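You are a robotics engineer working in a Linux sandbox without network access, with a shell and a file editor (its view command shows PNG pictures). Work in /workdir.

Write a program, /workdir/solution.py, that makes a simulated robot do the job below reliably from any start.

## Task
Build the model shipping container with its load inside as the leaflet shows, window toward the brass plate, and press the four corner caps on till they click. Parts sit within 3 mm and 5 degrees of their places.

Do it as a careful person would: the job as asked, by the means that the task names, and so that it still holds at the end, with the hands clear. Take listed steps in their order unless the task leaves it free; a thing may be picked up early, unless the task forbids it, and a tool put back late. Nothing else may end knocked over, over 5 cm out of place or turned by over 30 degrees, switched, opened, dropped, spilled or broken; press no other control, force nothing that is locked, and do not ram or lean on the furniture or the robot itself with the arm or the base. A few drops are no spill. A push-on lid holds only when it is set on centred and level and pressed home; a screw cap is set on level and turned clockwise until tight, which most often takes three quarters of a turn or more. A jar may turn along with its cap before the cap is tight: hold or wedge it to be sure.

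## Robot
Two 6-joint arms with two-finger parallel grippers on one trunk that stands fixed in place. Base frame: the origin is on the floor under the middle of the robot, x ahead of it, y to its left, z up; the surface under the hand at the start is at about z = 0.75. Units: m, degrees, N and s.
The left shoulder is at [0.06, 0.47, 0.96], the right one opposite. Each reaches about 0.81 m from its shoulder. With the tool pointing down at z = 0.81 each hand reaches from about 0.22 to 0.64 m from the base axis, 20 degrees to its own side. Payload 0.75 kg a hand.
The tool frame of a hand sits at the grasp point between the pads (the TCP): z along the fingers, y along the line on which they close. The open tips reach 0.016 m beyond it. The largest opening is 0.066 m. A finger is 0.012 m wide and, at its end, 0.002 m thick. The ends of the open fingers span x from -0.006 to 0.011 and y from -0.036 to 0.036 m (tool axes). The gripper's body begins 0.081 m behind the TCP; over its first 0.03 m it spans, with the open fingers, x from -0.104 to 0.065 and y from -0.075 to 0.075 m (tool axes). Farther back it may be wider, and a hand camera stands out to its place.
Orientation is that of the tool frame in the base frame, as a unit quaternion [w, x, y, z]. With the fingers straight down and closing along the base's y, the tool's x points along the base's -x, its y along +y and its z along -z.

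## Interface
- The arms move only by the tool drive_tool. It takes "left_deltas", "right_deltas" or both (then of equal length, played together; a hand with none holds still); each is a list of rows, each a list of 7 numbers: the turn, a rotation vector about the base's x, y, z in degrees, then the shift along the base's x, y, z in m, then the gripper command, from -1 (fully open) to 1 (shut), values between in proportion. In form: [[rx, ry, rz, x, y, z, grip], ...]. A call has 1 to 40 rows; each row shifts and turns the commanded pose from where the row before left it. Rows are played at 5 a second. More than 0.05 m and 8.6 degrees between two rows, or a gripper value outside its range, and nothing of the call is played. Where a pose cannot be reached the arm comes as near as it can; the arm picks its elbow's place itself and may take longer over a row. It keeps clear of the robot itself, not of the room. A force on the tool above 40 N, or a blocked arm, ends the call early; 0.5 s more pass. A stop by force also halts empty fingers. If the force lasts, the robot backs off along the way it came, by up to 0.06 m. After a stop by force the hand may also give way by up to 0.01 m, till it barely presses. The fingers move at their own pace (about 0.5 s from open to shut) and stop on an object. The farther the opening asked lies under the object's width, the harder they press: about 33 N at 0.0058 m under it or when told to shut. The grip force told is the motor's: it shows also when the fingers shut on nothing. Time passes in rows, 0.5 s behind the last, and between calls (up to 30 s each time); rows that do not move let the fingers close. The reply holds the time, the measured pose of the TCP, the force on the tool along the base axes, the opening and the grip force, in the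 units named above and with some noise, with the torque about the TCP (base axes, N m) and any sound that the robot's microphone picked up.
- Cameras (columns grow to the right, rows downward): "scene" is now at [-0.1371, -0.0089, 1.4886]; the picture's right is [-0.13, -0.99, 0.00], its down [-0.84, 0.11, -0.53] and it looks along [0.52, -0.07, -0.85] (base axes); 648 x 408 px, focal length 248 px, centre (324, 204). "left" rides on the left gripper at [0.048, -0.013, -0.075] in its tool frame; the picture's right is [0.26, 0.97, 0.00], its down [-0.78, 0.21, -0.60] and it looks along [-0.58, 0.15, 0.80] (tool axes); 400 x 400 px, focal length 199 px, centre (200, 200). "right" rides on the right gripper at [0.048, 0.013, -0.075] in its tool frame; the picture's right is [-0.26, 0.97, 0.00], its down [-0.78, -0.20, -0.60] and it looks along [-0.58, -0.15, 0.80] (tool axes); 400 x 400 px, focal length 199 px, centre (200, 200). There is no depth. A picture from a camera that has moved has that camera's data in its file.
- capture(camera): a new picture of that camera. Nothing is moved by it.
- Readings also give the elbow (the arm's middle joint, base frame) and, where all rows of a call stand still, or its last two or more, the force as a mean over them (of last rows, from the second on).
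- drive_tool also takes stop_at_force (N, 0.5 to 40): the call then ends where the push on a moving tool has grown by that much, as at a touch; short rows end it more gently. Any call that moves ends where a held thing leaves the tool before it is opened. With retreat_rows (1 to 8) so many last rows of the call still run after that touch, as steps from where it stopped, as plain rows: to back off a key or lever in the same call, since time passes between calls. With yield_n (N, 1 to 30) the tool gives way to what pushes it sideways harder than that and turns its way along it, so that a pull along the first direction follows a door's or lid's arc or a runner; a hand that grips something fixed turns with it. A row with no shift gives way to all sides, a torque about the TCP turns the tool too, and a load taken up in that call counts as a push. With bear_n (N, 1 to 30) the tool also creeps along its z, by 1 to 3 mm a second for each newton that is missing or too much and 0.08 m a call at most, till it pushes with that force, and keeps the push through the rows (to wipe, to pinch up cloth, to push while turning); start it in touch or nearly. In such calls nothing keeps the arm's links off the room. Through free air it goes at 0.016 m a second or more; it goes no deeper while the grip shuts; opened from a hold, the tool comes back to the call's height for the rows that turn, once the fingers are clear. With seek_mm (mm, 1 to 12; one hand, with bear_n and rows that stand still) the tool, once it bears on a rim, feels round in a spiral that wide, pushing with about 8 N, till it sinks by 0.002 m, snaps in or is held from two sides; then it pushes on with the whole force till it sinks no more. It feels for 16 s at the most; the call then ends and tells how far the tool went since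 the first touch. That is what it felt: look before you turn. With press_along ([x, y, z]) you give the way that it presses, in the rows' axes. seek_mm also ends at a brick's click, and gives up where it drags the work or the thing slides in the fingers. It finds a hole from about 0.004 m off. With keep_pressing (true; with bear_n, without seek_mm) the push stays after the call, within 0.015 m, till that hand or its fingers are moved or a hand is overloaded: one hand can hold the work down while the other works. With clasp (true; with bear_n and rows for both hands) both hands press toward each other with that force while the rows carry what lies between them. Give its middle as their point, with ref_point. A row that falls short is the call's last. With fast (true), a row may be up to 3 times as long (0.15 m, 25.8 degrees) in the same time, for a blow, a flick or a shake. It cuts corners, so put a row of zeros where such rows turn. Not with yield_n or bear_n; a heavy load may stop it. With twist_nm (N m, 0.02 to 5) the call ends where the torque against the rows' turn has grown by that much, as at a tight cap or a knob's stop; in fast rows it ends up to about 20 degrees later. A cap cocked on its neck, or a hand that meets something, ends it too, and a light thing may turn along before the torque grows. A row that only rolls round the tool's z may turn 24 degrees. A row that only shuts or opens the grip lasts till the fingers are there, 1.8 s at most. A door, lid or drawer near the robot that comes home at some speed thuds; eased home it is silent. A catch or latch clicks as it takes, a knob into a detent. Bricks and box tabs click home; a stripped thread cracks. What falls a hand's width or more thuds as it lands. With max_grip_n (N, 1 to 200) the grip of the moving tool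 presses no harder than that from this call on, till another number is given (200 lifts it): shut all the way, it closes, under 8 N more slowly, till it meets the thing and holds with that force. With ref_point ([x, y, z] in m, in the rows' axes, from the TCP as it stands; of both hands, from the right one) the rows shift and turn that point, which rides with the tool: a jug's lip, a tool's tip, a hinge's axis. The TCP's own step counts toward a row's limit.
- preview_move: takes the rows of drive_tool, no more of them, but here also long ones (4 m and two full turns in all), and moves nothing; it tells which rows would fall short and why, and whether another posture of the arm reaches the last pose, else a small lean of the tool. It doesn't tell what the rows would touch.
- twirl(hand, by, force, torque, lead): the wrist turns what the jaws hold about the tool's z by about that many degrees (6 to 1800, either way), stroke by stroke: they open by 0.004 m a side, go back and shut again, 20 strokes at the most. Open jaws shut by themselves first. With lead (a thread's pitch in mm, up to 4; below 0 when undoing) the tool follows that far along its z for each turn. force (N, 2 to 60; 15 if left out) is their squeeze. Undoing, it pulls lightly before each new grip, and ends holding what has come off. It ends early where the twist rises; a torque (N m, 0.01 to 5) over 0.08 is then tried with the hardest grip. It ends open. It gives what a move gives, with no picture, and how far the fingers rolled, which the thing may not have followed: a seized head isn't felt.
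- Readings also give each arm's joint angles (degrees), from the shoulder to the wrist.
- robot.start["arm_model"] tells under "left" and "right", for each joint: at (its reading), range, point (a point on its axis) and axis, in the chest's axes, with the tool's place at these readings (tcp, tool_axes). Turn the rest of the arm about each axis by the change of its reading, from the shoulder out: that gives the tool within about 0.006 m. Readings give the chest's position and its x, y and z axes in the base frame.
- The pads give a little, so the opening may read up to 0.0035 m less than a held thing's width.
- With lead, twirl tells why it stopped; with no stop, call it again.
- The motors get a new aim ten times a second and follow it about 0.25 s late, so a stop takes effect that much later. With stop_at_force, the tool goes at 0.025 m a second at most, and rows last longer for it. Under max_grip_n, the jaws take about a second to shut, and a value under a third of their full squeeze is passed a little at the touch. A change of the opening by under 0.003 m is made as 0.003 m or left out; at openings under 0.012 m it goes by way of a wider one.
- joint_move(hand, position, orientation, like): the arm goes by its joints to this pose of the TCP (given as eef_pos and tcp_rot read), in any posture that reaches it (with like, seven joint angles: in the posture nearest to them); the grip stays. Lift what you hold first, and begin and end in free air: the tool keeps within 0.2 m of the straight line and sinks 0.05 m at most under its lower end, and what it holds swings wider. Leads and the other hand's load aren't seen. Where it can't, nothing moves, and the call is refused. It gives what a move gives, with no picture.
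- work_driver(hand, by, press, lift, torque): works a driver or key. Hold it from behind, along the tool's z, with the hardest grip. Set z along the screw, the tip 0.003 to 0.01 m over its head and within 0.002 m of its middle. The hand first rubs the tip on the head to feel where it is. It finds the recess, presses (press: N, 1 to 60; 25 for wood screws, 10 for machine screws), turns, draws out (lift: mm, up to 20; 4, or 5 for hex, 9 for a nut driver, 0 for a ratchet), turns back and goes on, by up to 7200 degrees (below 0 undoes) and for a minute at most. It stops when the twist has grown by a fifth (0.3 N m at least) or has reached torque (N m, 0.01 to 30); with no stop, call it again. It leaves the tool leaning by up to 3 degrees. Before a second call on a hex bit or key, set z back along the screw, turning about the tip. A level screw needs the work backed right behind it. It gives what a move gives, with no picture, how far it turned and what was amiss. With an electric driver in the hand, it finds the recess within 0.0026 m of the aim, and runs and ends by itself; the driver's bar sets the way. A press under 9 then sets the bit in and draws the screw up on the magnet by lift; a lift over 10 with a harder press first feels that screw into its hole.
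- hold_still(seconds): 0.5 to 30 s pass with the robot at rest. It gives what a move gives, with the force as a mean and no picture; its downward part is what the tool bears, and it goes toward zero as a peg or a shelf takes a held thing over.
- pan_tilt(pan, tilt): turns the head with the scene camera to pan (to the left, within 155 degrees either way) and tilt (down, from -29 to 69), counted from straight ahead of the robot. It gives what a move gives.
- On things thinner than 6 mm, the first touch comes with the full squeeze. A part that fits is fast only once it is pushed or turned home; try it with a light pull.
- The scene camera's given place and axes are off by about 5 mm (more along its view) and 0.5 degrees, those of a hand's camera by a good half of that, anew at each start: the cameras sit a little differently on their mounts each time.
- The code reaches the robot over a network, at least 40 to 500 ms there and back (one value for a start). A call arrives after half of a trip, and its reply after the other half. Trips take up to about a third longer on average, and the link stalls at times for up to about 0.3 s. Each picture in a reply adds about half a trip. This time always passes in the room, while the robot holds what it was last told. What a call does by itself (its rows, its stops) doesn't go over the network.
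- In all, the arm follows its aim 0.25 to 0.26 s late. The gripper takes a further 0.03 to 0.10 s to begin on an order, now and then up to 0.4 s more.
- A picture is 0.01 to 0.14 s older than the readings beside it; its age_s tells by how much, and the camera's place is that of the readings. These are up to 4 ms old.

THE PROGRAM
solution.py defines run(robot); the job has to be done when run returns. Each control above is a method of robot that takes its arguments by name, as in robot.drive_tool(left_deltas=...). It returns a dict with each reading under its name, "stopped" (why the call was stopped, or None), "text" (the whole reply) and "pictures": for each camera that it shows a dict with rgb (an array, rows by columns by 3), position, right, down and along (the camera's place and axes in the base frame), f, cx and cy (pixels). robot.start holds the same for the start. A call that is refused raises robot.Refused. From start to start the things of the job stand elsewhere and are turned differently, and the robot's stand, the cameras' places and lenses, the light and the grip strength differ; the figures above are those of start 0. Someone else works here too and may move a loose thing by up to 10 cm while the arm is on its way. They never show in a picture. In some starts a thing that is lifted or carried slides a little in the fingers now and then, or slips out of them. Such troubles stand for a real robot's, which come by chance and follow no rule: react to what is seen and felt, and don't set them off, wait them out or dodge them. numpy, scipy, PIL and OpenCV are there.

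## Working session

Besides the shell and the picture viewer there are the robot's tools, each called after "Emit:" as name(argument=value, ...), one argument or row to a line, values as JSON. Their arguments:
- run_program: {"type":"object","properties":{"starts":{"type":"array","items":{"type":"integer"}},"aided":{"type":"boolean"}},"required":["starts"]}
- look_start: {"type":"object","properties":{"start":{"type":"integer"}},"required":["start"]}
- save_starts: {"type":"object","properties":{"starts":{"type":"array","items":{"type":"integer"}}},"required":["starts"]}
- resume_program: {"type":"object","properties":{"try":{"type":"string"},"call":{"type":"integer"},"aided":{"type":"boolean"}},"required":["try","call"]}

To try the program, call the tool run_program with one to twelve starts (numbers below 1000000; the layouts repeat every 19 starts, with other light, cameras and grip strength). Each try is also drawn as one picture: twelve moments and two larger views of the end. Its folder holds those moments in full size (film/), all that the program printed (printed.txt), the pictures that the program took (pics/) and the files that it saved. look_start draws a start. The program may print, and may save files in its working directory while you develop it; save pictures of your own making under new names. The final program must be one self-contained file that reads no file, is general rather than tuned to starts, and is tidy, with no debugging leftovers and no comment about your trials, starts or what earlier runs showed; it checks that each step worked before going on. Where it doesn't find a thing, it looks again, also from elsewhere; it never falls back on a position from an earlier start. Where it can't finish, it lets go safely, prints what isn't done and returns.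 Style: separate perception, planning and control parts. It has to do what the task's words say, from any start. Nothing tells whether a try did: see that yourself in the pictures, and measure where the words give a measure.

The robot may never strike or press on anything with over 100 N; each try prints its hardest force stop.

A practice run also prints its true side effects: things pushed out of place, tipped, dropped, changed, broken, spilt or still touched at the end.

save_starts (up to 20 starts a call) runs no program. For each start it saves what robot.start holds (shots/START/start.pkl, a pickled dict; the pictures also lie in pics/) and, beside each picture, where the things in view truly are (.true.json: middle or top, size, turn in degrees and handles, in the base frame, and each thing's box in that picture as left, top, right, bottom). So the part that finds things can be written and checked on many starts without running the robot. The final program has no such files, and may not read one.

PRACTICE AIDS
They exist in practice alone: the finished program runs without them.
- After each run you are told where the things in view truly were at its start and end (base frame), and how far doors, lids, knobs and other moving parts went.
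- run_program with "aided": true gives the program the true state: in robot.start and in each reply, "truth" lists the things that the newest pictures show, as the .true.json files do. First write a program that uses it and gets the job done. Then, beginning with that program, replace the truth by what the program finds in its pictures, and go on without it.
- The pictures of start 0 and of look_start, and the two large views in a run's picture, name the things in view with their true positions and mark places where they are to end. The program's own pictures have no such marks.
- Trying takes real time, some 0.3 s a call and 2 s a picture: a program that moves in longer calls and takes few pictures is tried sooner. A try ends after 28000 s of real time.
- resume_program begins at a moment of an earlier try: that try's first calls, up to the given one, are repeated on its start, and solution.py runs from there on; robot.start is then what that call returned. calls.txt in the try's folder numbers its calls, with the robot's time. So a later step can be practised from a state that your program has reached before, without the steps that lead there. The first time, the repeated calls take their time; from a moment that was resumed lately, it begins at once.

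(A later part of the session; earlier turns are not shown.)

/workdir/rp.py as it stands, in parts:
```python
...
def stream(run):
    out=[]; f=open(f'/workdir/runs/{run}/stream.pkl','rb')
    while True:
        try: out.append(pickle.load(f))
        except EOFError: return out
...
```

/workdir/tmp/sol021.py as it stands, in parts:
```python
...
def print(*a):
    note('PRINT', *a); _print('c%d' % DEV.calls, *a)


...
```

Emit:
run_program(
  starts=[52,53,54,55,56,57,58,59,60,61,62,63],
  aided=true,
)

```text
start 52: the program ran to its end; ended at 2066 s after 798 calls; force stops 0; side effects: none; picture: runs/021_start52/film.png
truly, at the start (base frame, m): model plinth middle [0.501, 0.016, 0.811], turned 26.0 degrees; model pallet middle [0.34, 0.486, 0.768], turned 27.0 degrees; model pallet middle [0.406, 0.306, 0.77], turned -12.0 degrees; model pallet middle [0.412, -0.187, 0.77], turned -75.0 degrees; model fruit bin middle [0.322, 0.192, 0.766], turned 170.0 degrees; model fruit bin middle [0.426, -0.264, 0.778], turned -136.0 degrees; model marble block middle [0.424, -0.333, 0.785], turned -90.0 degrees; model drum middle [0.334, -0.185, 0.786], turned 99.0 degrees; corner post middle [0.458, 0.458, 0.804], turned -90.0 degrees; corner post middle [0.494, -0.351, 0.804], turned -90.0 degrees; corner post middle [0.458, 0.405, 0.804], turned -90.0 degrees; corner post middle [0.494, -0.281, 0.804], turned -90.0 degrees; long ribbed wall middle [0.594, -0.252, 0.796], turned -90.0 degrees; short ribbed wall middle [0.458, 0.27, 0.796], turned -90.0 degrees; door panel middle [0.495, -0.176, 0.796], turned -90.0 degrees; window panel middle [0.544, -0.251, 0.796], turned -90.0 degrees
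truly, at the end (base frame, m): model plinth middle [0.379, 0.01, 0.811], turned 2.0 degrees; corner post middle [0.49, 0.056, 0.815], turned -178.0 degrees; corner post middle [0.265, 0.048, 0.815], turned -178.0 degrees; corner post middle [0.267, -0.037, 0.815], turned 3.0 degrees; long ribbed wall middle [0.377, 0.052, 0.815], turned -178.0 degrees; short ribbed wall middle [0.266, 0.005, 0.815], turned -88.0 degrees; container roof middle [0.379, 0.009, 0.869], turned 2.0 degrees; corner cap middle [0.49, 0.057, 0.87], turned -109.0 degrees; corner cap middle [0.264, 0.048, 0.87], turned -95.0 degrees; corner cap middle [0.268, -0.038, 0.87], turned 144.0 degrees; corner cap middle [0.493, -0.029, 0.87], turned 115.0 degrees; left model board middle [0.478, 0.35, 0.763], turned -90.0 degrees; right model board middle [0.461, -0.23, 0.763], turned -89.0 degrees
c798 The container is built.
calls 798 pics 217 clock 2065.3 cpu 115

start 53: the program ran to its end; ended at 2213 s after 1036 calls; force stops 0; side effects: none; picture: runs/021_start53/film.png
truly, at the start (base frame, m): model plinth middle [0.521, -0.049, 0.811], turned -99.0 degrees; model pallet middle [0.335, 0.364, 0.77], turned 51.0 degrees; model pallet middle [0.34, 0.252, 0.77], turned 73.0 degrees; model pallet middle [0.466, -0.248, 0.77], turned 96.0 degrees; model fruit bin middle [0.309, 0.134, 0.772], turned 171.0 degrees; model fruit bin middle [0.438, -0.346, 0.778], turned -90.0 degrees; model marble block middle [0.438, -0.432, 0.785], turned -90.0 degrees; model drum middle [0.361, -0.224, 0.786], turned -28.0 degrees; corner post middle [0.458, 0.358, 0.804], turned -90.0 degrees; corner post middle [0.508, -0.45, 0.804], turned -90.0 degrees; corner post middle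 [0.458, 0.305, 0.804], turned -90.0 degrees; corner post middle [0.508, -0.38, 0.804], turned -90.0 degrees; long ribbed wall middle [0.608, -0.35, 0.796], turned -90.0 degrees; short ribbed wall middle [0.458, 0.17, 0.796], turned -90.0 degrees; door panel middle [0.508, -0.275, 0.796], turned -90.0 degrees; window panel middle [0.558, -0.35, 0.796], turned -90.0 degrees
truly, at the end (base frame, m): model plinth middle [0.397, -0.053, 0.811], turned -57.0 degrees; model pallet middle [0.397, -0.054, 0.776], turned -57.0 degrees; model pallet middle [0.362, 0.001, 0.776], turned 33.0 degrees; model pallet middle [0.432, -0.107, 0.776], turned 123.0 degrees; model fruit bin middle [0.363, 0.001, 0.795], turned -57.0 degrees; corner post middle [0.3, 0.018, 0.815], turned -147.0 degrees; corner post middle [0.495, -0.125, 0.815], turned -57.0 degrees; corner post middle [0.372, 0.065, 0.815], turned -147.0 degrees; corner post middle [0.422, -0.171, 0.815], turned -57.0 degrees; long ribbed wall middle [0.433, -0.03, 0.815], turned -57.0 degrees; short ribbed wall middle [0.336, 0.042, 0.815], turned -147.0 degrees; window panel middle [0.361, -0.076, 0.815], turned -57.0 degrees; container roof middle [0.396, -0.053, 0.869], turned -57.0 degrees; corner cap middle [0.372, 0.065, 0.87], turned 93.0 degrees; corner cap middle [0.3, 0.019, 0.87], turned 136.0 degrees; corner cap middle [0.422, -0.171, 0.87], turned 55.0 degrees
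c770 Trying again, as the cap has slid in the fingers.
c989 Trouble: the cap does not go in.
c1036 The container is built.
calls 1036 pics 255 clock 2213.1 cpu 117

start 54: the program ran to its end; ended at 2342 s after 937 calls; force stops 0; side effects: none; picture: runs/021_start54/film.png
truly, at the start (base frame, m): model plinth middle [0.503, -0.01, 0.811], turned -23.0 degrees; model pallet middle [0.34, 0.398, 0.77], turned 104.0 degrees; model pallet middle [0.334, 0.29, 0.77], turned -72.0 degrees; model pallet middle [0.465, -0.209, 0.77], turned -18.0 degrees; model fruit bin middle [0.358, 0.175, 0.778], turned 67.0 degrees; model fruit bin middle [0.439, -0.286, 0.778], turned -92.0 degrees; model marble block middle [0.436, -0.372, 0.785], turned -92.0 degrees; model drum middle [0.363, -0.196, 0.786], turned -92.0 degrees; corner post middle [0.434, 0.389, 0.804], turned -90.0 degrees; corner post middle [0.506, -0.392, 0.804], turned -92.0 degrees; corner post middle [0.435, 0.336, 0.804], turned -90.0 degrees; corner post middle [0.508, -0.322, 0.804], turned -92.0 degrees; long ribbed wall middle [0.609, -0.295, 0.796], turned -92.0 degrees; short ribbed wall middle [0.435, 0.201, 0.796], turned -90.0 degrees; door panel middle [0.511, -0.217, 0.796], turned -92.0 degrees; window panel middle [0.559, -0.294, 0.796], turned -92.0 degrees
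truly, at the end (base frame, m): model plinth middle [0.387, -0.048, 0.811], turned -13.0 degrees; corner post middle [0.287, 0.02, 0.815], turned 166.0 degrees; corner post middle [0.507, -0.033, 0.815], turned -13.0 degrees; corner post middle [0.267, -0.063, 0.815], turned 167.0 degrees; long ribbed wall middle [0.397, -0.006, 0.815], turned 167.0 degrees; short ribbed wall middle [0.277, -0.021, 0.815], turned -104.0 degrees; container roof middle [0.387, -0.048, 0.869], turned -13.0 degrees; corner cap middle [0.287, 0.02, 0.87], turned -32.0 degrees; corner cap middle [0.319, -0.324, 0.757], turned -111.0 degrees; corner cap middle [0.267, -0.063, 0.87], turned 120.0 degrees; corner cap middle [0.487, -0.116, 0.87], turned -27.0 degrees; left model board middle [0.455, 0.281, 0.763], turned -90.0 degrees; right model board middle [0.483, -0.291, 0.763], turned -92.0 degrees
c432 Trouble: the right arm was stopped (stopped in row 8 (right hand): the held thing left the tool; the commanded pose is now the measured one).
c485 Trouble: the right arm was stopped (stopped in row 7 (right hand): the held thing left the tool; the commanded pose is now the measured one).
c908 Trouble: no grip brings the cap to its place.
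c911 Trouble: no grip brings the cap to its place.
c913 Trouble: no grip brings the cap to its place.
c915 Trouble: no grip brings the cap to its place.
c917 Trouble: no grip brings the cap to its place.
c919 Trouble: no grip brings the cap to its place.
c921 Trouble: no grip brings the cap to its place.
c923 Trouble: no grip brings the cap to its place.
c925 Trouble: no grip brings the cap to its place.
c927 Trouble: no grip brings the cap to its place.
c929 Trouble: no grip brings the cap to its place.
c930 Trouble: no grip brings the cap to its place.
c931 Trouble: no grip brings the cap to its place.
c932 Trouble: no grip brings the cap to its place.
c934 Trouble: no grip brings the cap to its place.
c937 Not done: cap.
calls 937 pics 285 clock 2341.7 cpu 164

start 55: the program ran to its end; ended at 1590 s after 731 calls; force stops 0; side effects: none; picture: runs/021_start55/film.png
truly, at the start (base frame, m): model plinth middle [0.508, -0.105, 0.811], turned -83.0 degrees; model pallet middle [0.367, 0.259, 0.77], turned 120.0 degrees; model pallet middle [0.43, 0.122, 0.77], turned -21.0 degrees; model pallet middle [0.354, -0.518, 0.77], turned 14.0 degrees; model fruit bin middle [0.357, 0.087, 0.778], turned -13.0 degrees; model fruit bin middle [0.438, -0.396, 0.778], turned -90.0 degrees; model marble block middle [0.438, -0.482, 0.785], turned -90.0 degrees; model drum middle [0.396, -0.331, 0.786], turned -118.0 degrees; corner post middle [0.474, 0.294, 0.804], turned -89.0 degrees; corner post middle [0.508, -0.5, 0.804], turned -90.0 degrees; corner post middle [0.475, 0.241, 0.804], turned -89.0 degrees; corner post middle [0.508, -0.43, 0.804], turned -90.0 degrees; long ribbed wall middle [0.608, -0.4, 0.796], turned -90.0 degrees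; short ribbed wall middle [0.478, 0.107, 0.796], turned -89.0 degrees; door panel middle [0.508, -0.325, 0.796], turned -90.0 degrees; window panel middle [0.558, -0.4, 0.796], turned -90.0 degrees
truly, at the end (base frame, m): model plinth middle [0.35, -0.1, 0.811], turned -82.0 degrees; model pallet middle [0.341, -0.037, 0.776], turned 98.0 degrees; model pallet middle [0.35, -0.101, 0.776], turned -82.0 degrees; model pallet middle [0.359, -0.164, 0.776], turned 8.0 degrees; model fruit bin middle [0.341, -0.037, 0.795], turned -82.0 degrees; model marble block middle [0.349, -0.1, 0.802], turned -82.0 degrees; model drum middle [0.359, -0.163, 0.803], turned -81.0 degrees; corner post middle [0.292, 0.005, 0.815], turned -172.0 degrees; corner post middle [0.323, -0.218, 0.815], turned -82.0 degrees; window panel middle [0.308, -0.106, 0.815], turned -82.0 degrees; container roof middle [0.35, -0.1, 0.869], turned -82.0 degrees; corner cap middle [0.377, 0.018, 0.87], turned -20.0 degrees; corner cap middle [0.408, -0.206, 0.87], turned -99.0 degrees; corner cap middle [0.292, 0.006, 0.87], turned -20.0 degrees; corner cap middle [0.323, -0.218, 0.87], turned -94.0 degrees; right model board middle [0.478, -0.4, 0.763], turned -90.0 degrees
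c731 The container is built.
calls 731 pics 185 clock 1590.4 cpu 92

start 56: the program ran to its end; ended at 1791 s after 760 calls; force stops 0; side effects: none; picture: runs/021_start56/film.png
truly, at the start (base frame, m): model plinth middle [0.455, -0.105, 0.811], turned -97.0 degrees; model pallet middle [0.299, 0.303, 0.77], turned -110.0 degrees; model pallet middle [0.331, 0.218, 0.77], turned -70.0 degrees; model pallet middle [0.388, -0.308, 0.77], turned -90.0 degrees; model fruit bin middle [0.328, 0.142, 0.778], turned -22.0 degrees; model fruit bin middle [0.388, -0.396, 0.778], turned -90.0 degrees; model marble block middle [0.413, -0.472, 0.785], turned -7.0 degrees; model drum middle [0.232, -0.49, 0.768], turned -89.0 degrees; corner post middle [0.408, 0.308, 0.804], turned -90.0 degrees; corner post middle [0.458, -0.5, 0.804], turned -90.0 degrees; corner post middle [0.408, 0.255, 0.804], turned -90.0 degrees; corner post middle [0.458, -0.43, 0.804], turned -90.0 degrees; long ribbed wall middle [0.558, -0.4, 0.796], turned -90.0 degrees; short ribbed wall middle [0.408, 0.12, 0.796], turned -90.0 degrees; door panel middle [0.458, -0.325, 0.796], turned -90.0 degrees; window panel middle [0.508, -0.4, 0.796], turned -90.0 degrees
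truly, at the end (base frame, m): model plinth middle [0.379, -0.084, 0.811], turned -73.0 degrees; model pallet middle [0.36, -0.023, 0.776], turned -163.0 degrees; model pallet middle [0.379, -0.084, 0.776], turned -164.0 degrees; model pallet middle [0.397, -0.145, 0.776], turned -73.0 degrees; model fruit bin middle [0.36, -0.023, 0.795], turned -73.0 degrees; model marble block middle [0.379, -0.084, 0.802], turned 16.0 degrees; model drum middle [0.396, -0.145, 0.803], turned -82.0 degrees; corner post middle [0.305, 0.011, 0.815], turned -164.0 degrees; corner post middle [0.452, -0.18, 0.815], turned -74.0 degrees; corner post middle [0.388, 0.036, 0.815], turned -164.0 degrees; corner post middle [0.37, -0.205, 0.815], turned -74.0 degrees; short ribbed wall middle [0.347, 0.024, 0.815], turned 17.0 degrees; door panel middle [0.411, -0.192, 0.815], turned -163.0 degrees; window panel middle [0.337, -0.097, 0.815], turned -73.0 degrees; container roof middle [0.379, -0.085, 0.869], turned -74.0 degrees; corner cap middle [0.305, 0.012, 0.87], turned 163.0 degrees
c735 Trouble: no grip brings the cap to its place.
c738 Trouble: no grip brings the cap to its place.
c740 Trouble: no grip brings the cap to its place.
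c741 Trouble: no grip brings the cap to its place.
c743 Trouble: no grip brings the cap to its place.
c744 Trouble: no grip brings the cap to its place.
c746 Trouble: no grip brings the cap to its place.
c747 Trouble: no grip brings the cap to its place.
c748 Trouble: no grip brings the cap to its place.
c749 Trouble: no grip brings the cap to its place.
c750 Trouble: no grip brings the cap to its place.
c751 Trouble: no grip brings the cap to its place.
c753 Trouble: no grip brings the cap to its place.
c755 Trouble: no grip brings the cap to its place.
c757 Trouble: no grip brings the cap to its place.
c760 Not done: cap, cap.
calls 760 pics 229 clock 1790.7 cpu 136

start 57: the program ran to its end; ended at 2000 s after 835 calls; force stops 0; side effects: none; picture: runs/021_start57/film.png
truly, at the start (base frame, m): model plinth middle [0.552, -0.051, 0.811], turned -96.0 degrees; model pallet middle [0.372, 0.29, 0.77], turned -28.0 degrees; model pallet middle [0.356, 0.107, 0.766], turned 1.0 degrees; model pallet middle [0.437, -0.262, 0.77], turned -90.0 degrees; model fruit bin middle [0.345, 0.206, 0.778], turned -118.0 degrees; model fruit bin middle [0.437, -0.35, 0.778], turned -90.0 degrees; model marble block middle [0.462, -0.421, 0.785], turned -88.0 degrees; model drum middle [0.376, -0.243, 0.786], turned -4.0 degrees; corner post middle [0.458, 0.358, 0.804], turned -90.0 degrees; corner post middle [0.508, -0.453, 0.804], turned -90.0 degrees; corner post middle [0.458, 0.305, 0.804], turned -90.0 degrees; corner post middle [0.507, -0.383, 0.804], turned -90.0 degrees; long ribbed wall middle [0.607, -0.353, 0.796], turned -90.0 degrees; short ribbed wall middle [0.458, 0.17, 0.796], turned -90.0 degrees; door panel middle [0.507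, -0.278, 0.796], turned -90.0 degrees; window panel middle [0.557, -0.353, 0.796], turned -90.0 degrees
truly, at the end (base frame, m): model plinth middle [0.387, -0.044, 0.811], turned -72.0 degrees; model pallet middle [0.387, -0.045, 0.776], turned -72.0 degrees; model pallet middle [0.367, 0.016, 0.776], turned 18.0 degrees; model pallet middle [0.406, -0.105, 0.776], turned -72.0 degrees; model fruit bin middle [0.367, 0.016, 0.795], turned -72.0 degrees; model marble block middle [0.387, -0.044, 0.802], turned -72.0 degrees; model drum middle [0.406, -0.106, 0.803], turned 5.0 degrees; corner post middle [0.393, 0.076, 0.815], turned -162.0 degrees; corner post middle [0.311, 0.05, 0.815], turned -162.0 degrees; corner post middle [0.38, -0.165, 0.815], turned -72.0 degrees; window panel middle [0.346, -0.058, 0.815], turned -72.0 degrees; container roof middle [0.386, -0.044, 0.869], turned -72.0 degrees; corner cap middle [0.393, 0.076, 0.87], turned -117.0 degrees; corner cap middle [0.462, -0.139, 0.87], turned -171.0 degrees; corner cap middle [0.38, -0.165, 0.87], turned 46.0 degrees; corner cap middle [0.311, 0.05, 0.87], turned 175.0 degrees
c113 Trouble: the left arm was stopped (stopped in row 16 (left hand): the held thing left the tool; the commanded pose is now the measured one).
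c835 The container is built.
calls 835 pics 215 clock 2000.2 cpu 131

start 58: the program ran to its end; ended at 1697 s after 758 calls; force stops 0; side effects: none; picture: runs/021_start58/film.png
truly, at the start (base frame, m): model plinth middle [0.491, -0.066, 0.811], turned 5.0 degrees; model pallet middle [0.404, 0.358, 0.77], turned 13.0 degrees; model pallet middle [0.352, 0.245, 0.77], turned 51.0 degrees; model pallet middle [0.453, -0.212, 0.768], turned 39.0 degrees; model fruit bin middle [0.307, 0.098, 0.766], turned -20.0 degrees; model fruit bin middle [0.438, -0.346, 0.778], turned -90.0 degrees; model marble block middle [0.438, -0.432, 0.785], turned -90.0 degrees; model drum middle [0.375, -0.279, 0.786], turned 145.0 degrees; corner post middle [0.458, 0.358, 0.804], turned -90.0 degrees; corner post middle [0.508, -0.45, 0.804], turned -90.0 degrees; corner post middle [0.458, 0.305, 0.804], turned -90.0 degrees; corner post middle [0.508, -0.38, 0.804], turned -90.0 degrees; long ribbed wall middle [0.608, -0.35, 0.796], turned -90.0 degrees; short ribbed wall middle [0.458, 0.17, 0.796], turned -90.0 degrees; door panel middle [0.508, -0.275, 0.796], turned -90.0 degrees; window panel middle [0.558, -0.35, 0.796], turned -90.0 degrees
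truly, at the end (base frame, m): model plinth middle [0.393, -0.018, 0.811], turned -4.0 degrees; corner post middle [0.509, 0.017, 0.815], turned 86.0 degrees; corner post middle [0.277, -0.053, 0.815], turned -4.0 degrees; corner post middle [0.284, 0.033, 0.815], turned 175.0 degrees; long ribbed wall middle [0.396, 0.025, 0.815], turned 176.0 degrees; short ribbed wall middle [0.28, -0.01, 0.815], turned -94.0 degrees; container roof middle [0.393, -0.018, 0.869], turned -4.0 degrees; corner cap middle [0.509, 0.017, 0.87], turned -106.0 degrees; corner cap middle [0.277, -0.053, 0.87], turned 32.0 degrees; corner cap middle [0.503, -0.069, 0.87], turned -23.0 degrees; corner cap middle [0.283, 0.033, 0.87], turned 55.0 degrees; right model board middle [0.478, -0.35, 0.763], turned -90.0 degrees; left model board middle [0.479, 0.25, 0.763], turned -90.0 degrees
c758 The container is built.
calls 758 pics 195 clock 1697.0 cpu 97

start 59: the program ran to its end; ended at 1668 s after 726 calls; force stops 0; side effects: none; picture: runs/021_start59/film.png
truly, at the start (base frame, m): model plinth middle [0.5, 0.017, 0.811], turned 22.0 degrees; model pallet middle [0.367, 0.463, 0.768], turned -59.0 degrees; model pallet middle [0.333, 0.296, 0.77], turned -171.0 degrees; model pallet middle [0.425, -0.163, 0.77], turned -78.0 degrees; model fruit bin middle [0.558, 0.255, 0.778], turned -175.0 degrees; model fruit bin middle [0.438, -0.246, 0.778], turned -90.0 degrees; model marble block middle [0.441, -0.304, 0.785], turned 97.0 degrees; model drum middle [0.36, -0.158, 0.786], turned -90.0 degrees; corner post middle [0.425, 0.443, 0.804], turned -83.0 degrees; corner post middle [0.508, -0.35, 0.804], turned -90.0 degrees; corner post middle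 [0.432, 0.39, 0.804], turned -83.0 degrees; corner post middle [0.508, -0.28, 0.804], turned -90.0 degrees; long ribbed wall middle [0.608, -0.25, 0.796], turned -90.0 degrees; short ribbed wall middle [0.449, 0.256, 0.796], turned -83.0 degrees; door panel middle [0.508, -0.175, 0.796], turned -90.0 degrees; window panel middle [0.558, -0.25, 0.796], turned -90.0 degrees
truly, at the end (base frame, m): model plinth middle [0.394, 0.007, 0.811], turned 3.0 degrees; corner post middle [0.279, 0.045, 0.815], turned -177.0 degrees; corner post middle [0.283, -0.041, 0.815], turned 3.0 degrees; corner post middle [0.505, 0.055, 0.815], turned 3.0 degrees; long ribbed wall middle [0.392, 0.05, 0.815], turned -177.0 degrees; short ribbed wall middle [0.281, 0.002, 0.815], turned -87.0 degrees; container roof middle [0.393, 0.007, 0.869], turned 3.0 degrees; corner cap middle [0.505, 0.055, 0.87], turned -15.0 degrees; corner cap middle [0.283, -0.041, 0.87], turned -124.0 degrees; corner cap middle [0.279, 0.045, 0.87], turned 81.0 degrees; corner cap middle [0.509, -0.031, 0.87], turned 157.0 degrees; left model board middle [0.459, 0.338, 0.763], turned -83.0 degrees; right model board middle [0.48, -0.251, 0.763], turned -90.0 degrees
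c726 The container is built.
calls 726 pics 193 clock 1668.1 cpu 96

start 60: the program ran to its end; ended at 2421 s after 1016 calls; force stops 0; side effects: none; picture: runs/021_start60/film.png
truly, at the start (base frame, m): model plinth middle [0.462, -0.141, 0.811], turned -85.0 degrees; model pallet middle [0.346, 0.258, 0.77], turned -123.0 degrees; model pallet middle [0.328, 0.154, 0.77], turned -90.0 degrees; model pallet middle [0.396, -0.346, 0.77], turned -94.0 degrees; model fruit bin middle [0.313, 0.085, 0.778], turned 88.0 degrees; model fruit bin middle [0.379, -0.422, 0.778], turned 73.0 degrees; model marble block middle [0.396, -0.491, 0.785], turned 24.0 degrees; model drum middle [0.331, -0.339, 0.786], turned -153.0 degrees; corner post middle [0.408, 0.258, 0.804], turned -90.0 degrees; corner post middle [0.451, -0.543, 0.804], turned -94.0 degrees; corner post middle [0.408, 0.205, 0.804], turned -90.0 degrees; corner post middle [0.457, -0.473, 0.804], turned -94.0 degrees; long ribbed wall middle [0.559, -0.451, 0.796], turned -94.0 degrees; short ribbed wall middle [0.408, 0.07, 0.796], turned -90.0 degrees; door panel middle [0.464, -0.369, 0.796], turned -94.0 degrees; window panel middle [0.509, -0.447, 0.796], turned -94.0 degrees
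truly, at the end (base frame, m): model plinth middle [0.299, -0.111, 0.811], turned -97.0 degrees; model pallet middle [0.299, -0.112, 0.776], turned 83.0 degrees; model pallet middle [0.307, -0.048, 0.776], turned -96.0 degrees; model pallet middle [0.292, -0.175, 0.776], turned -7.0 degrees; model fruit bin middle [0.307, -0.047, 0.795], turned 174.0 degrees; model marble block middle [0.3, -0.112, 0.802], turned 83.0 degrees; model drum middle [0.292, -0.175, 0.803], turned -117.0 degrees; corner post middle [0.271, 0.005, 0.815], turned 173.0 degrees; corner post middle [0.243, -0.218, 0.815], turned -97.0 degrees; window panel middle [0.257, -0.106, 0.815], turned -97.0 degrees; container roof middle [0.3, -0.112, 0.869], turned -97.0 degrees; corner cap middle [0.27, 0.006, 0.87], turned 96.0 degrees; corner cap middle [0.329, -0.229, 0.87], turned -22.0 degrees; corner cap middle [0.243, -0.219, 0.87], turned -168.0 degrees; corner cap middle [0.356, -0.004, 0.87], turned -126.0 degrees; right model board middle [0.431, -0.441, 0.763], turned -94.0 degrees
c94 While sliding the plinth, the model has been moved.
c779 Trying again, as the cap does not go in.
c911 Trouble: the cap does not go in.
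c1016 The container is built.
calls 1016 pics 253 clock 2421.2 cpu 131

start 61: the program ran to its end; ended at 1550 s after 694 calls; force stops 0; side effects: none; picture: runs/021_start61/film.png
truly, at the start (base frame, m): model plinth middle [0.512, -0.059, 0.811], turned -95.0 degrees; model pallet middle [0.413, 0.346, 0.77], turned 84.0 degrees; model pallet middle [0.524, 0.139, 0.77], turned 122.0 degrees; model pallet middle [0.438, -0.258, 0.77], turned -90.0 degrees; model fruit bin middle [0.344, 0.151, 0.778], turned -77.0 degrees; model fruit bin middle [0.438, -0.346, 0.778], turned -90.0 degrees; model marble block middle [0.438, -0.432, 0.785], turned -90.0 degrees; model drum middle [0.279, -0.245, 0.768], turned -87.0 degrees; corner post middle [0.463, 0.359, 0.804], turned -94.0 degrees; corner post middle [0.508, -0.45, 0.804], turned -90.0 degrees; corner post middle [0.46, 0.306, 0.804], turned -94.0 degrees; corner post middle [0.508, -0.38, 0.804], turned -90.0 degrees; long ribbed wall middle [0.608, -0.35, 0.796], turned -90.0 degrees; short ribbed wall middle [0.451, 0.171, 0.796], turned -94.0 degrees; door panel middle [0.508, -0.275, 0.796], turned -90.0 degrees; window panel middle [0.558, -0.35, 0.796], turned -90.0 degrees
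truly, at the end (base frame, m): model plinth middle [0.362, -0.048, 0.811], turned -97.0 degrees; model pallet middle [0.362, -0.047, 0.776], turned -7.0 degrees; model pallet middle [0.37, 0.016, 0.776], turned 83.0 degrees; model pallet middle [0.354, -0.111, 0.776], turned -7.0 degrees; model fruit bin middle [0.369, 0.016, 0.795], turned -97.0 degrees; model marble block middle [0.362, -0.048, 0.802], turned -7.0 degrees; model drum middle [0.354, -0.11, 0.803], turned 39.0 degrees; corner post middle [0.334, 0.069, 0.815], turned 173.0 degrees; corner post middle [0.306, -0.154, 0.815], turned -7.0 degrees; window panel middle [0.32, -0.043, 0.815], turned -97.0 degrees; container roof middle [0.362, -0.047, 0.869], turned 83.0 degrees; corner cap middle [0.419, 0.059, 0.87], turned -18.0 degrees; corner cap middle [0.391, -0.165, 0.87], turned 117.0 degrees; corner cap middle [0.333, 0.07, 0.87], turned -1.0 degrees; corner cap middle [0.306, -0.155, 0.87], turned -11.0 degrees; right model board middle [0.48, -0.35, 0.763], turned -90.0 degrees
c694 The container is built.
calls 694 pics 183 clock 1550.0 cpu 107

start 62: the program ran to its end; ended at 1869 s after 799 calls; force stops 0; side effects: none; picture: runs/021_start62/film.png
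truly, at the start (base frame, m): model plinth middle [0.443, -0.156, 0.811], turned -18.0 degrees; model pallet middle [0.309, 0.227, 0.77], turned 147.0 degrees; model pallet middle [0.287, 0.124, 0.77], turned 173.0 degrees; model pallet middle [0.414, -0.377, 0.77], turned -100.0 degrees; model fruit bin middle [0.361, 0.022, 0.778], turned 27.0 degrees; model fruit bin middle [0.395, -0.449, 0.778], turned -89.0 degrees; model marble block middle [0.417, -0.557, 0.785], turned -143.0 degrees; model drum middle [0.242, -0.334, 0.768], turned -91.0 degrees; corner post middle [0.421, 0.239, 0.804], turned -93.0 degrees; corner post middle [0.467, -0.551, 0.804], turned -89.0 degrees; corner post middle [0.418, 0.186, 0.804], turned -93.0 degrees; corner post middle [0.466, -0.481, 0.804], turned -89.0 degrees; long ribbed wall middle [0.565, -0.45, 0.796], turned -89.0 degrees; short ribbed wall middle [0.41, 0.051, 0.796], turned -93.0 degrees; door panel middle [0.464, -0.376, 0.796], turned -89.0 degrees; window panel middle [0.515, -0.451, 0.796], turned -89.0 degrees
truly, at the end (base frame, m): model plinth middle [0.351, -0.074, 0.811], turned -14.0 degrees; corner post middle [0.231, -0.088, 0.815], turned -14.0 degrees; corner post middle [0.251, -0.005, 0.815], turned -104.0 degrees; short ribbed wall middle [0.241, -0.047, 0.815], turned -104.0 degrees; container roof middle [0.351, -0.074, 0.869], turned -14.0 degrees; corner cap middle [0.251, -0.005, 0.87], turned 154.0 degrees; corner cap middle [0.471, -0.059, 0.87], turned 81.0 degrees; corner cap middle [0.45, -0.142, 0.87], turned -85.0 degrees; corner cap middle [0.231, -0.088, 0.87], turned 35.0 degrees; right model board middle [0.436, -0.452, 0.763], turned -89.0 degrees
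c129 Trouble: the right arm was stopped (stopped in row 11 (right hand): the held thing left the tool; the commanded pose is now the measured one).
c799 The container is built.
calls 799 pics 210 clock 1868.7 cpu 139

start 63: the program ran to its end; ended at 2392 s after 992 calls; force stops 0; side effects: none; picture: runs/021_start63/film.png
truly, at the start (base frame, m): model plinth middle [0.464, -0.118, 0.811], turned 2.0 degrees; model pallet middle [0.322, 0.263, 0.77], turned 52.0 degrees; model pallet middle [0.329, 0.168, 0.77], turned -76.0 degrees; model pallet middle [0.367, -0.31, 0.766], turned -89.0 degrees; model fruit bin middle [0.309, 0.074, 0.778], turned -177.0 degrees; model fruit bin middle [0.406, -0.423, 0.778], turned -163.0 degrees; model marble block middle [0.388, -0.532, 0.785], turned -90.0 degrees; model drum middle [0.282, -0.344, 0.786], turned -157.0 degrees; corner post middle [0.419, 0.254, 0.804], turned -90.0 degrees; corner post middle [0.458, -0.55, 0.804], turned -90.0 degrees; corner post middle [0.42, 0.201, 0.804], turned -90.0 degrees; corner post middle [0.458, -0.48, 0.804], turned -90.0 degrees; long ribbed wall middle [0.558, -0.45, 0.796], turned -90.0 degrees; short ribbed wall middle [0.42, 0.066, 0.796], turned -90.0 degrees; door panel middle [0.458, -0.375, 0.796], turned -90.0 degrees; window panel middle [0.508, -0.45, 0.796], turned -90.0 degrees
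truly, at the end (base frame, m): model plinth middle [0.354, -0.067, 0.811], turned -21.0 degrees; model pallet middle [0.354, -0.067, 0.776], turned 158.0 degrees; model pallet middle [0.413, -0.09, 0.776], turned -111.0 degrees; model fruit bin middle [0.294, -0.044, 0.823], turned -111.0 degrees; model marble block middle [0.354, -0.067, 0.802], turned 68.0 degrees; model drum middle [0.414, -0.09, 0.803], turned -138.0 degrees; corner post middle [0.265, 0.015, 0.815], turned 158.0 degrees; corner post middle [0.444, -0.148, 0.815], turned -21.0 degrees; corner post middle [0.233, -0.065, 0.815], turned 159.0 degrees; corner post middle [0.475, -0.068, 0.815], turned -21.0 degrees; long ribbed wall middle [0.37, -0.027, 0.815], turned 159.0 degrees; short ribbed wall middle [0.249, -0.025, 0.815], turned -111.0 degrees; door panel middle [0.461, -0.302, 0.796], turned 70.0 degrees; window panel middle [0.338, -0.107, 0.815], turned 159.0 degrees; container roof middle [0.573, 0.242, 0.773], turned 78.0 degrees; corner cap middle [0.391, 0.137, 0.769], turned -116.0 degrees
c227 Trouble: the right arm was stopped (stopped in row 14 (right hand): the held thing left the tool; the commanded pose is now the measured one).
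c586 Trouble: the fingers missed the door.
c654 Trouble: no grip brings the door to its place.
c676 Trouble: no grip brings the door to its place.
c701 Trouble: no grip brings the door to its place.
c726 Trouble: no grip brings the door to its place.
c750 Trouble: no grip brings the door to its place.
c775 Trouble: no grip brings the door to its place.
c798 Trouble: no grip brings the door to its place.
c823 Trouble: no grip brings the door to its place.
c848 Trouble: no grip brings the door to its place.
c872 Trouble: no grip brings the door to its place.
c897 Trouble: no grip brings the door to its place.
c921 Trouble: no grip brings the door to its place.
c944 Trouble: no grip brings the door to its place.
c969 Trouble: no grip brings the door to its place.
c992 Not done: door, roof, cap, cap, cap, cap.
calls 992 pics 268 clock 2392.3 cpu 133
```

```bash
cd /workdir; python3 fin.py 021; for s in 52 53 54 55 56 57 58 59 60 61 62 63; do echo "$s: $(grep -E ' ends | miss (long|win|door|short)' runs/021_start$s/log.txt | sed -E 's/^c[0-9]+ p[0-9]+ t[0-9]+ +//; s/  */ /g' | cut -c1-60 | tr '\n' ';')"; done
```

```text
021_start52 20 pallet 0.2/0.0/0.0/0.0 bin 1.0/1.0/0.0/0.0 marble 0.0/0.0/0.0/0.0 drum 1.2/0.0/0.0/0.0 post 1.1/0.0/1.0/0.0 short 1.1/0.0/0.0/0.0 long 1.1/0.0/0.0/0.0 window 0.5/0.0/0.0/0.0 door 1.1/0.0/0.0/0.0 roof 1.0/0.0/0.0/0.0 cap 1.2/0.0/0.0/0.0
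021_start53 15 pallet 1.0/0.0/0.0/0.0 bin 1.1/1.0/1.0/0.0 marble 1.4/0.0/0.0/0.0 drum 0.4/0.0/0.0/0.0 post 0.8/0.0/0.0/0.0 short 0.6/0.0/0.0/0.0 long 0.4/0.0/0.0/0.0 window 0.4/0.0/0.0/0.0 door 0.6/0.0/0.0/0.0
021_start54 19 pallet 1.7/0.0/1.0/0.0 bin 0.9/1.0/0.0/0.0 marble 0.0/0.0/1.0/0.0 drum 0.7/0.0/0.0/0.0 post 1.5/0.0/1.0/0.0 short 1.6/0.0/1.0/0.0 long 0.3/0.0/0.0/0.0 window 1.6/0.0/0.0/0.0 door 0.6/0.0/0.0/0.0 roof 0.0/0.0/0.0/0.0 cap 1.5/0.0/0.0/0.0
021_start55 15 pallet 1.0/0.0/0.0/0.0 bin 0.6/1.0/0.0/0.0 marble 1.0/0.0/0.0/0.0 drum 0.4/0.0/0.0/0.0 post 1.0/0.0/1.0/0.0 short 0.7/0.0/0.0/0.0 long 1.1/0.0/0.0/0.0 window 0.6/0.0/0.0/0.0 door 0.3/0.0/0.0/0.0
021_start56 15 pallet 0.7/0.0/1.0/0.0 bin 0.7/1.0/0.0/0.0 marble 0.0/0.0/1.0/0.0 drum 1.7/0.0/0.0/0.0 post 1.3/0.0/1.0/0.0 short 1.0/0.0/0.0/0.0 long 0.6/0.0/0.0/0.0 window 1.0/0.0/0.0/0.0 door 1.0/0.0/0.0/0.0
021_start57 15 pallet 1.0/0.0/0.0/0.0 bin 0.9/1.0/0.0/0.0 marble 0.0/0.0/0.0/0.0 drum 1.4/0.0/0.0/0.0 post 1.2/0.0/0.0/0.0 short 0.5/0.0/0.0/0.0 long 0.3/0.0/0.0/0.0 window 0.7/0.0/0.0/0.0 door 1.1/0.0/0.0/0.0
021_start58 15 pallet 1.0/0.0/0.0/0.0 bin 0.6/1.0/0.0/0.0 marble 0.0/0.0/0.0/0.0 drum 0.6/0.0/0.0/0.0 post 0.8/0.0/1.0/0.0 short 0.3/0.0/0.0/0.0 long 0.1/0.0/0.0/0.0 window 0.1/0.0/0.0/0.0 door 0.3/0.0/0.0/0.0
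021_start59 15 pallet 1.1/0.0/0.0/0.0 bin 1.1/1.0/0.0/0.0 marble 1.0/0.0/0.0/0.0 drum 1.0/0.0/0.0/0.0 post 1.0/0.0/0.0/0.0 short 0.9/0.0/0.0/0.0 long 0.3/0.0/0.0/0.0 window 0.3/0.0/0.0/0.0 door 0.9/0.0/1.0/0.0
021_start60 15 pallet 1.0/0.0/1.0/0.0 bin 1.3/1.0/1.0/0.0 marble 1.4/0.0/0.0/0.0 drum 0.9/0.0/0.0/0.0 post 1.7/0.0/0.0/0.0 short 0.3/0.0/0.0/0.0 long 1.5/0.0/0.0/0.0 window 0.7/0.0/0.0/0.0 door 0.9/0.0/0.0/0.0
021_start61 15 pallet 1.0/0.0/0.0/0.0 bin 0.9/1.0/0.0/0.0 marble 0.0/0.0/0.0/0.0 drum 1.5/0.0/0.0/0.0 post 1.0/0.0/0.0/0.0 short 0.3/0.0/0.0/0.0 long 0.4/0.0/0.0/0.0 window 0.7/0.0/0.0/0.0 door 0.3/0.0/0.0/0.0
021_start62 15 pallet 1.2/0.0/0.0/0.0 bin 1.5/1.0/0.0/0.0 marble 0.0/0.0/0.0/0.0 drum 1.2/0.0/0.0/0.0 post 1.1/0.0/0.0/0.0 short 0.5/0.0/0.0/0.0 long 0.5/0.0/0.0/0.0 window 0.9/0.0/0.0/0.0 door 1.5/0.0/0.0/0.0
021_start63 14 pallet 1.1/0.0/1.0/0.0 bin 1.1/1.0/0.0/0.0 marble 0.0/0.0/1.0/0.0 drum 0.3/0.0/0.0/0.0 post 1.7/0.0/1.0/0.0 short 1.6/0.0/0.0/0.0 long 0.6/0.0/0.0/0.0 window 0.6/0.0/0.0/0.0
52: ends [-7.75 -7.81];ends [-9.86 -9.83];ends [-8.75 -9.48];ends [-9.05 -9.14];
53: ends [-8.46 -9.29];ends [-8.63 -9.49];ends [-7.74 -8.24];ends [-8.51 -8.54];
54: ends [-9.04 -9.18];ends [-10.77 -11.26];ends [-9.54 -9.43];ends [-7.29 -8.07];
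55: ends [-7.62 -7.21];ends [-7.23 -7.39];ends [-8.57 -9.09];ends [-8.01 -8.03];
56: ends [-10.42 -10.47];ends [-8.49 -7.13];ends [-7.85 -7.07];ends [-11.04 -11.21];
57: ends [-9.15 -7.95];ends [-9.83 -8.99];ends [-9.27 -8.08];ends [-8.58 -8.68];
58: ends [-8.22 -9.53];ends [-9.09 -8.4 ];ends [-8.67 -9.07];ends [-7.73 -8.03];
59: ends [-6.5 -7.48];ends [-10.67 -9.28];ends [-10.76 -10.8 ];ends [-7.3 -6.93];
60: ends [-7.33 -6.74];ends [-7.4 -7.83];ends [-6.68 -6.77];ends [-8. -7.77];
61: ends [-9.05 -8.94];ends [-7.37 -8.44];ends [-8.09 -8.17];ends [-8.56 -8.54];
62: ends [-9.95 -9.71];ends [-8.88 -8.05];ends [-7.4 -6.86];ends [-8.17 -8.72];
63: ends [-8.78 -8.94];ends [-10.97 -11.19];ends [-8.84 -8.8 ];
```

```bash
cd /workdir && f() { awk -v a=$2 -v b=$3 '{c=substr($1,2)+0} c>=a && c<=b' runs/021_start$1/log.txt | grep -vE "  saw|settled|SNAP" | sed 's/  */ /g' | cut -c1-170; }; echo 54; grep "found cap" runs/021_start54/log.txt | sed 's/  */ /g'; f 54 895 912; echo 56; grep "found cap" runs/021_start56/log.txt | sed 's/  */ /g'; f 56 715 742; echo 63; grep "found door" runs/021_start63/log.txt | sed 's/  */ /g' | head -5; f 63 570 680
```

```text
54
c49 p23 t110 found cap 0.889 0.909 [ 0.372 -0.413 0.769] 0.014
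c49 p23 t110 found cap 0.897 0.899 [ 0.332 -0.451 0.757] 179.991
c49 p23 t110 found cap 0.726 0.962 [0.439 0.302 0.769] 0.004
c56 p26 t153 found cap 0.729 0.729 [ 0.319 -0.325 0.758] 89.955
c98 p45 t263 found cap 0.895 0.778 [ 0.316 -0.325 0.756] 25.977
c104 p48 t282 found cap 0.793 0.522 [ 0.318 -0.324 0.766] 52.165
c118 p54 t320 found cap 0.606 0.875 [ 0.318 -0.326 0.757] 0.029
c144 p66 t398 found cap 0.639 0.551 [ 0.319 -0.325 0.761] 59.892
c805 p229 t1964 found cap 1.138 0.936 [ 0.332 -0.451 0.757] 179.990
c820 p236 t2012 found cap 0.889 0.690 [ 0.318 -0.326 0.759] 24.823
c826 p239 t2032 found cap 0.781 0.476 [ 0.319 -0.326 0.763] 68.390
c838 p244 t2064 found cap 0.822 0.538 [ 0.319 -0.326 0.758] 90.033
c844 p247 t2082 found cap 0.705 0.478 [ 0.32 -0.326 0.759] 90.034
c854 p252 t2102 found cap 0.969 0.812 [ 0.319 -0.327 0.764] 13.619
c866 p258 t2137 found cap 1.067 0.875 [ 0.318 -0.326 0.758] 14.730
c872 p261 t2153 found cap 0.794 0.738 [ 0.318 -0.326 0.758] 16.173
c895 p266 t2233 shut 15.800
c900 p268 t2251 reconsider cap 2 [1.65 0.92] [1.49 0.84] [ 7.44 7.53 0.2 0.06 -0.34 0.04]
c900 p268 t2251 lined up cap 2 [-0.15 -0.03 0.08 -2.78 1.77 -1.45] 0.656
c903 p270 t2254 reconsider cap 2 [1.59 0.91] [1.36 0.79] [ 7.54 7.27 0.42 -1.58 1.74 -0.08]
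c904 p270 t2257 dip cap [-0.08 -0.15 0.34 -0.17 -0.33 -1.15]
c905 p270 t2259 dip cap [-0.37 0.18 0.33 -0.42 -1.36 -5.6 ]
c906 p270 t2262 REPLY drive_tool None heard: snap
c906 p270 t2262 press 0 [ 0.31 0.15 0.21 0.32 -0.96 1.26] True
c908 p270 t2266 === FILL cap [0.113 0.043 0.112] plinth [ 0.386 -0.049 -0.231]
c908 p270 t2266 plan direct inf
c908 p270 t2266 plan direct inf
c908 p270 t2266 PRINT Trouble: no grip brings the cap to its place.
c911 p271 t2282 plan direct inf
c911 p271 t2282 plan direct inf
c911 p271 t2282 PRINT Trouble: no grip brings the cap to its place.
56
c49 p23 t102 found cap 1.066 0.936 [ 0.316 -0.322 0.769] 0.029
c49 p23 t102 found cap 1.002 0.872 [0.378 0.282 0.769] 0.031
c49 p23 t102 found cap 0.847 0.673 [ 0.273 -0.376 0.757] 0.029
c735 p214 t1729 found cap 0.955 0.573 [ 0.273 -0.377 0.757] 40.464
c716 p208 t1677 track 0.809 [ 0.63 151. ] [ 0.9 149. ]
c716 p208 t1677 reconsider cap 2 [1.44 0.67] [1.47 0.73] [ 0.65 1.1 0.41 0.75 -1.03 1.86]
c716 p208 t1677 lined up cap 2 [-0.69 -1.06 -0.59 -0.88 0.86 -2.85] 0.656
c720 p210 t1683 reconsider cap 2 [1.52 0.72] [1.5 0.77] [-3.44 -2.74 -0.08 -0.01 -0.23 -1.18]
c721 p210 t1686 dip cap [-0.72 -0.35 -0.11 -0.37 -1.08 -4.63]
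c722 p210 t1688 press 0 [ 0.42 0.1 0.08 -0.75 -0.49 3.38] False
c723 p210 t1691 REPLY drive_tool None heard: snap
c723 p210 t1691 press 6 [-0.11 -0.06 0.2 -0.42 -1.2 2.23] True
c725 p210 t1695 === FILL cap [ 0.113 -0.043 0.112] plinth [ 0.38 -0.09 -1.28]
c725 p210 t1695 plan direct 2.155
c725 p210 t1695 move cap right [ 0.274 -0.376 0.757] 0.025 True
c735 p214 t1729 found cap 0.955 0.573 [ 0.273 -0.377 0.757] 40.464
c735 p214 t1729 plan direct inf
c735 p214 t1729 plan direct inf
c735 p214 t1729 PRINT Trouble: no grip brings the cap to its place.
c738 p215 t1742 plan direct inf
c738 p215 t1742 plan direct inf
c738 p215 t1742 PRINT Trouble: no grip brings the cap to its place.
c740 p216 t1746 plan direct inf
c740 p216 t1746 plan direct inf
c740 p216 t1746 PRINT Trouble: no grip brings the cap to its place.
c741 p217 t1746 plan direct inf
c741 p217 t1746 plan direct inf
c741 p217 t1746 PRINT Trouble: no grip brings the cap to its place.
63
c49 p23 t101 found door 0.650 0.609 [ 0.455 -0.374 0.796] 3.868
c615 p180 t1398 found door 0.715 0.619 [ 0.455 -0.306 0.792] 13.687
c622 p183 t1422 found door 0.676 0.609 [ 0.44 -0.12 0.81] 32.845
c634 p189 t1454 found door 0.653 0.774 [ 0.359 -0.142 0.796] 4.407
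c648 p195 t1498 found door 0.735 0.673 [ 0.344 -0.119 0.796] 2.074
c570 p169 t1296 lower window 0 [-0. -0.06 0.28 -0.82 0.06 7.04]
c571 p169 t1298 lower window 0 [ 0.02 0.06 0.14 -0.99 0.08 1.07]
c575 p171 t1302 seat window [ 0.238 -0.107 0.034 -0. -0.14 0.04 ] 0.248
c575 p171 t1302 === FILL door [0.113 0. 0.023] plinth [ 0.347 -0.067 -0.373]
c575 p171 t1302 plan direct 0.305
c575 p171 t1302 move door right [ 0.455 -0.375 0.796] 3.760 True
c584 p172 t1322 shut 0.000
c586 p172 t1327 PRINT Trouble: the fingers missed the door.
c593 p174 t1343 prod 0 [-0.28 -4.25 -0.54]
c594 p174 t1345 prod 2.500 [-0.37 -4.37 -0.37]
c595 p174 t1347 prod 0 [-0.356 -0.227 -0.696]
c598 p175 t1352 twist [ 0.113 -0.043 0.023] -0.225 0.666
c603 p176 t1368 prod 0 [ 0.9 -3.97 0.62]
c604 p176 t1370 prod 2.500 [ 1.73 -4.36 -0.23]
c605 p176 t1372 prod 0 [-0.95 -0.13 -4.27]
c609 p177 t1386 twist [0.113 0.043 0.023] -0.298 0.659
c615 p180 t1398 found door 0.715 0.619 [ 0.455 -0.306 0.792] 13.687
c622 p183 t1422 found door 0.676 0.609 [ 0.44 -0.12 0.81] 32.845
c634 p189 t1454 found door 0.653 0.774 [ 0.359 -0.142 0.796] 4.407
c648 p195 t1498 found door 0.735 0.673 [ 0.344 -0.119 0.796] 2.074
c654 p198 t1515 found door 0.611 0.675 [ 0.322 -0.126 0.797] 34.877
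c654 p198 t1515 plan direct inf
c654 p198 t1515 plan direct inf
c654 p198 t1515 PRINT Trouble: no grip brings the door to its place.
c660 p200 t1535 prod 0 [-0.26 -4.11 -0.8 ]
c661 p200 t1537 prod 2.500 [-0.34 -4.56 -0.62]
c662 p200 t1539 prod 0 [-0.84 -0.92 -1.04]
c665 p201 t1544 twist [ 0.113 -0.043 0.023] 0.375 0.691
c670 p202 t1560 prod 0 [-0.78 -4.26 -1.45]
c671 p202 t1562 prod 2.500 [ 0.42 -4.68 -1.39]
c672 p202 t1564 prod 0 [-1.71 0.01 -5.85]
c676 p203 t1577 twist [0.113 0.043 0.023] 0.727 0.665
c676 p203 t1577 plan direct inf
c676 p203 t1577 plan direct inf
c676 p203 t1577 PRINT Trouble: no grip brings the door to its place.
```

```bash
cd /workdir && cat pv.py; ls runs/021_start63/ | head -20; python3 - <<'EOF'
import sys; sys.path.insert(0,'/workdir')
from rp import *
S=stream('021_start63'); last=None
for c,ctl,kw,r,t in S:
    for x in t or []:
        if 'door' in x['name'] or 'right model board' in x['name']:
            k=(x['name'],tuple(x['centre']),x['yaw'])
            d=globals().setdefault('D',{})
            if d.get(x['name'])!=k: print(c,ctl,k); d[x['name']]=k
EOF
```

```text
"""pv.py run call call ... : raw pictures taken at these calls (with overlay if prefixed o) -> tmp/a.png"""
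from rp import *
import os
S=stream(sys.argv[1]); num={}; n=0
for s in S[1:]:
    for p in s[3].get('pictures',{}).values(): n+=1; num[s[0]]=(n,p)
ims=[]
for a in sys.argv[2:]:
    c=int(a.lstrip('o')); c=max(k for k in num if k<=c); n,p=num[c]; f=f'runs/{sys.argv[1]}/ov/{n:03d}.jpg'
    im=cv2.imread(f) if a[0]=='o' and os.path.exists(f) else (255*(pic(p)['rgb'][...,::-1]/255.)**.7).astype(np.uint8)
    k=600/max(im.shape); im=cv2.resize(im,None,fx=k,fy=k,interpolation=cv2.INTER_AREA if k<1 else cv2.INTER_CUBIC); im=np.pad(im,((0,600-im.shape[0]),(0,600-im.shape[1]),(0,0)))
    cv2.putText(im,'c%d'%c,(5,590),0,.8,(255,255,255),2); ims.append(im)
w=3 if len(ims)>4 else 2 if len(ims)==4 else len(ims); ims+=[ims[0]*0]*(-len(ims)%w)
cv2.imwrite('tmp/a.png',np.vstack([np.hstack(ims[i:i+w]) for i in range(0,len(ims),w)]))
calls.txt
film
film.png
log.txt
ov
pics
printed.txt
snap
solution.py
stream.pkl
1 joint_move ('door panel', (0.458, -0.375, 0.796), -90.0)
226 drive_tool ('door panel', (0.458, -0.303, 0.8), 92.0)
550 drive_tool ('door panel', (0.461, -0.304, 0.796), 80.0)
551 drive_tool ('door panel', (0.461, -0.302, 0.796), 70.0)
```

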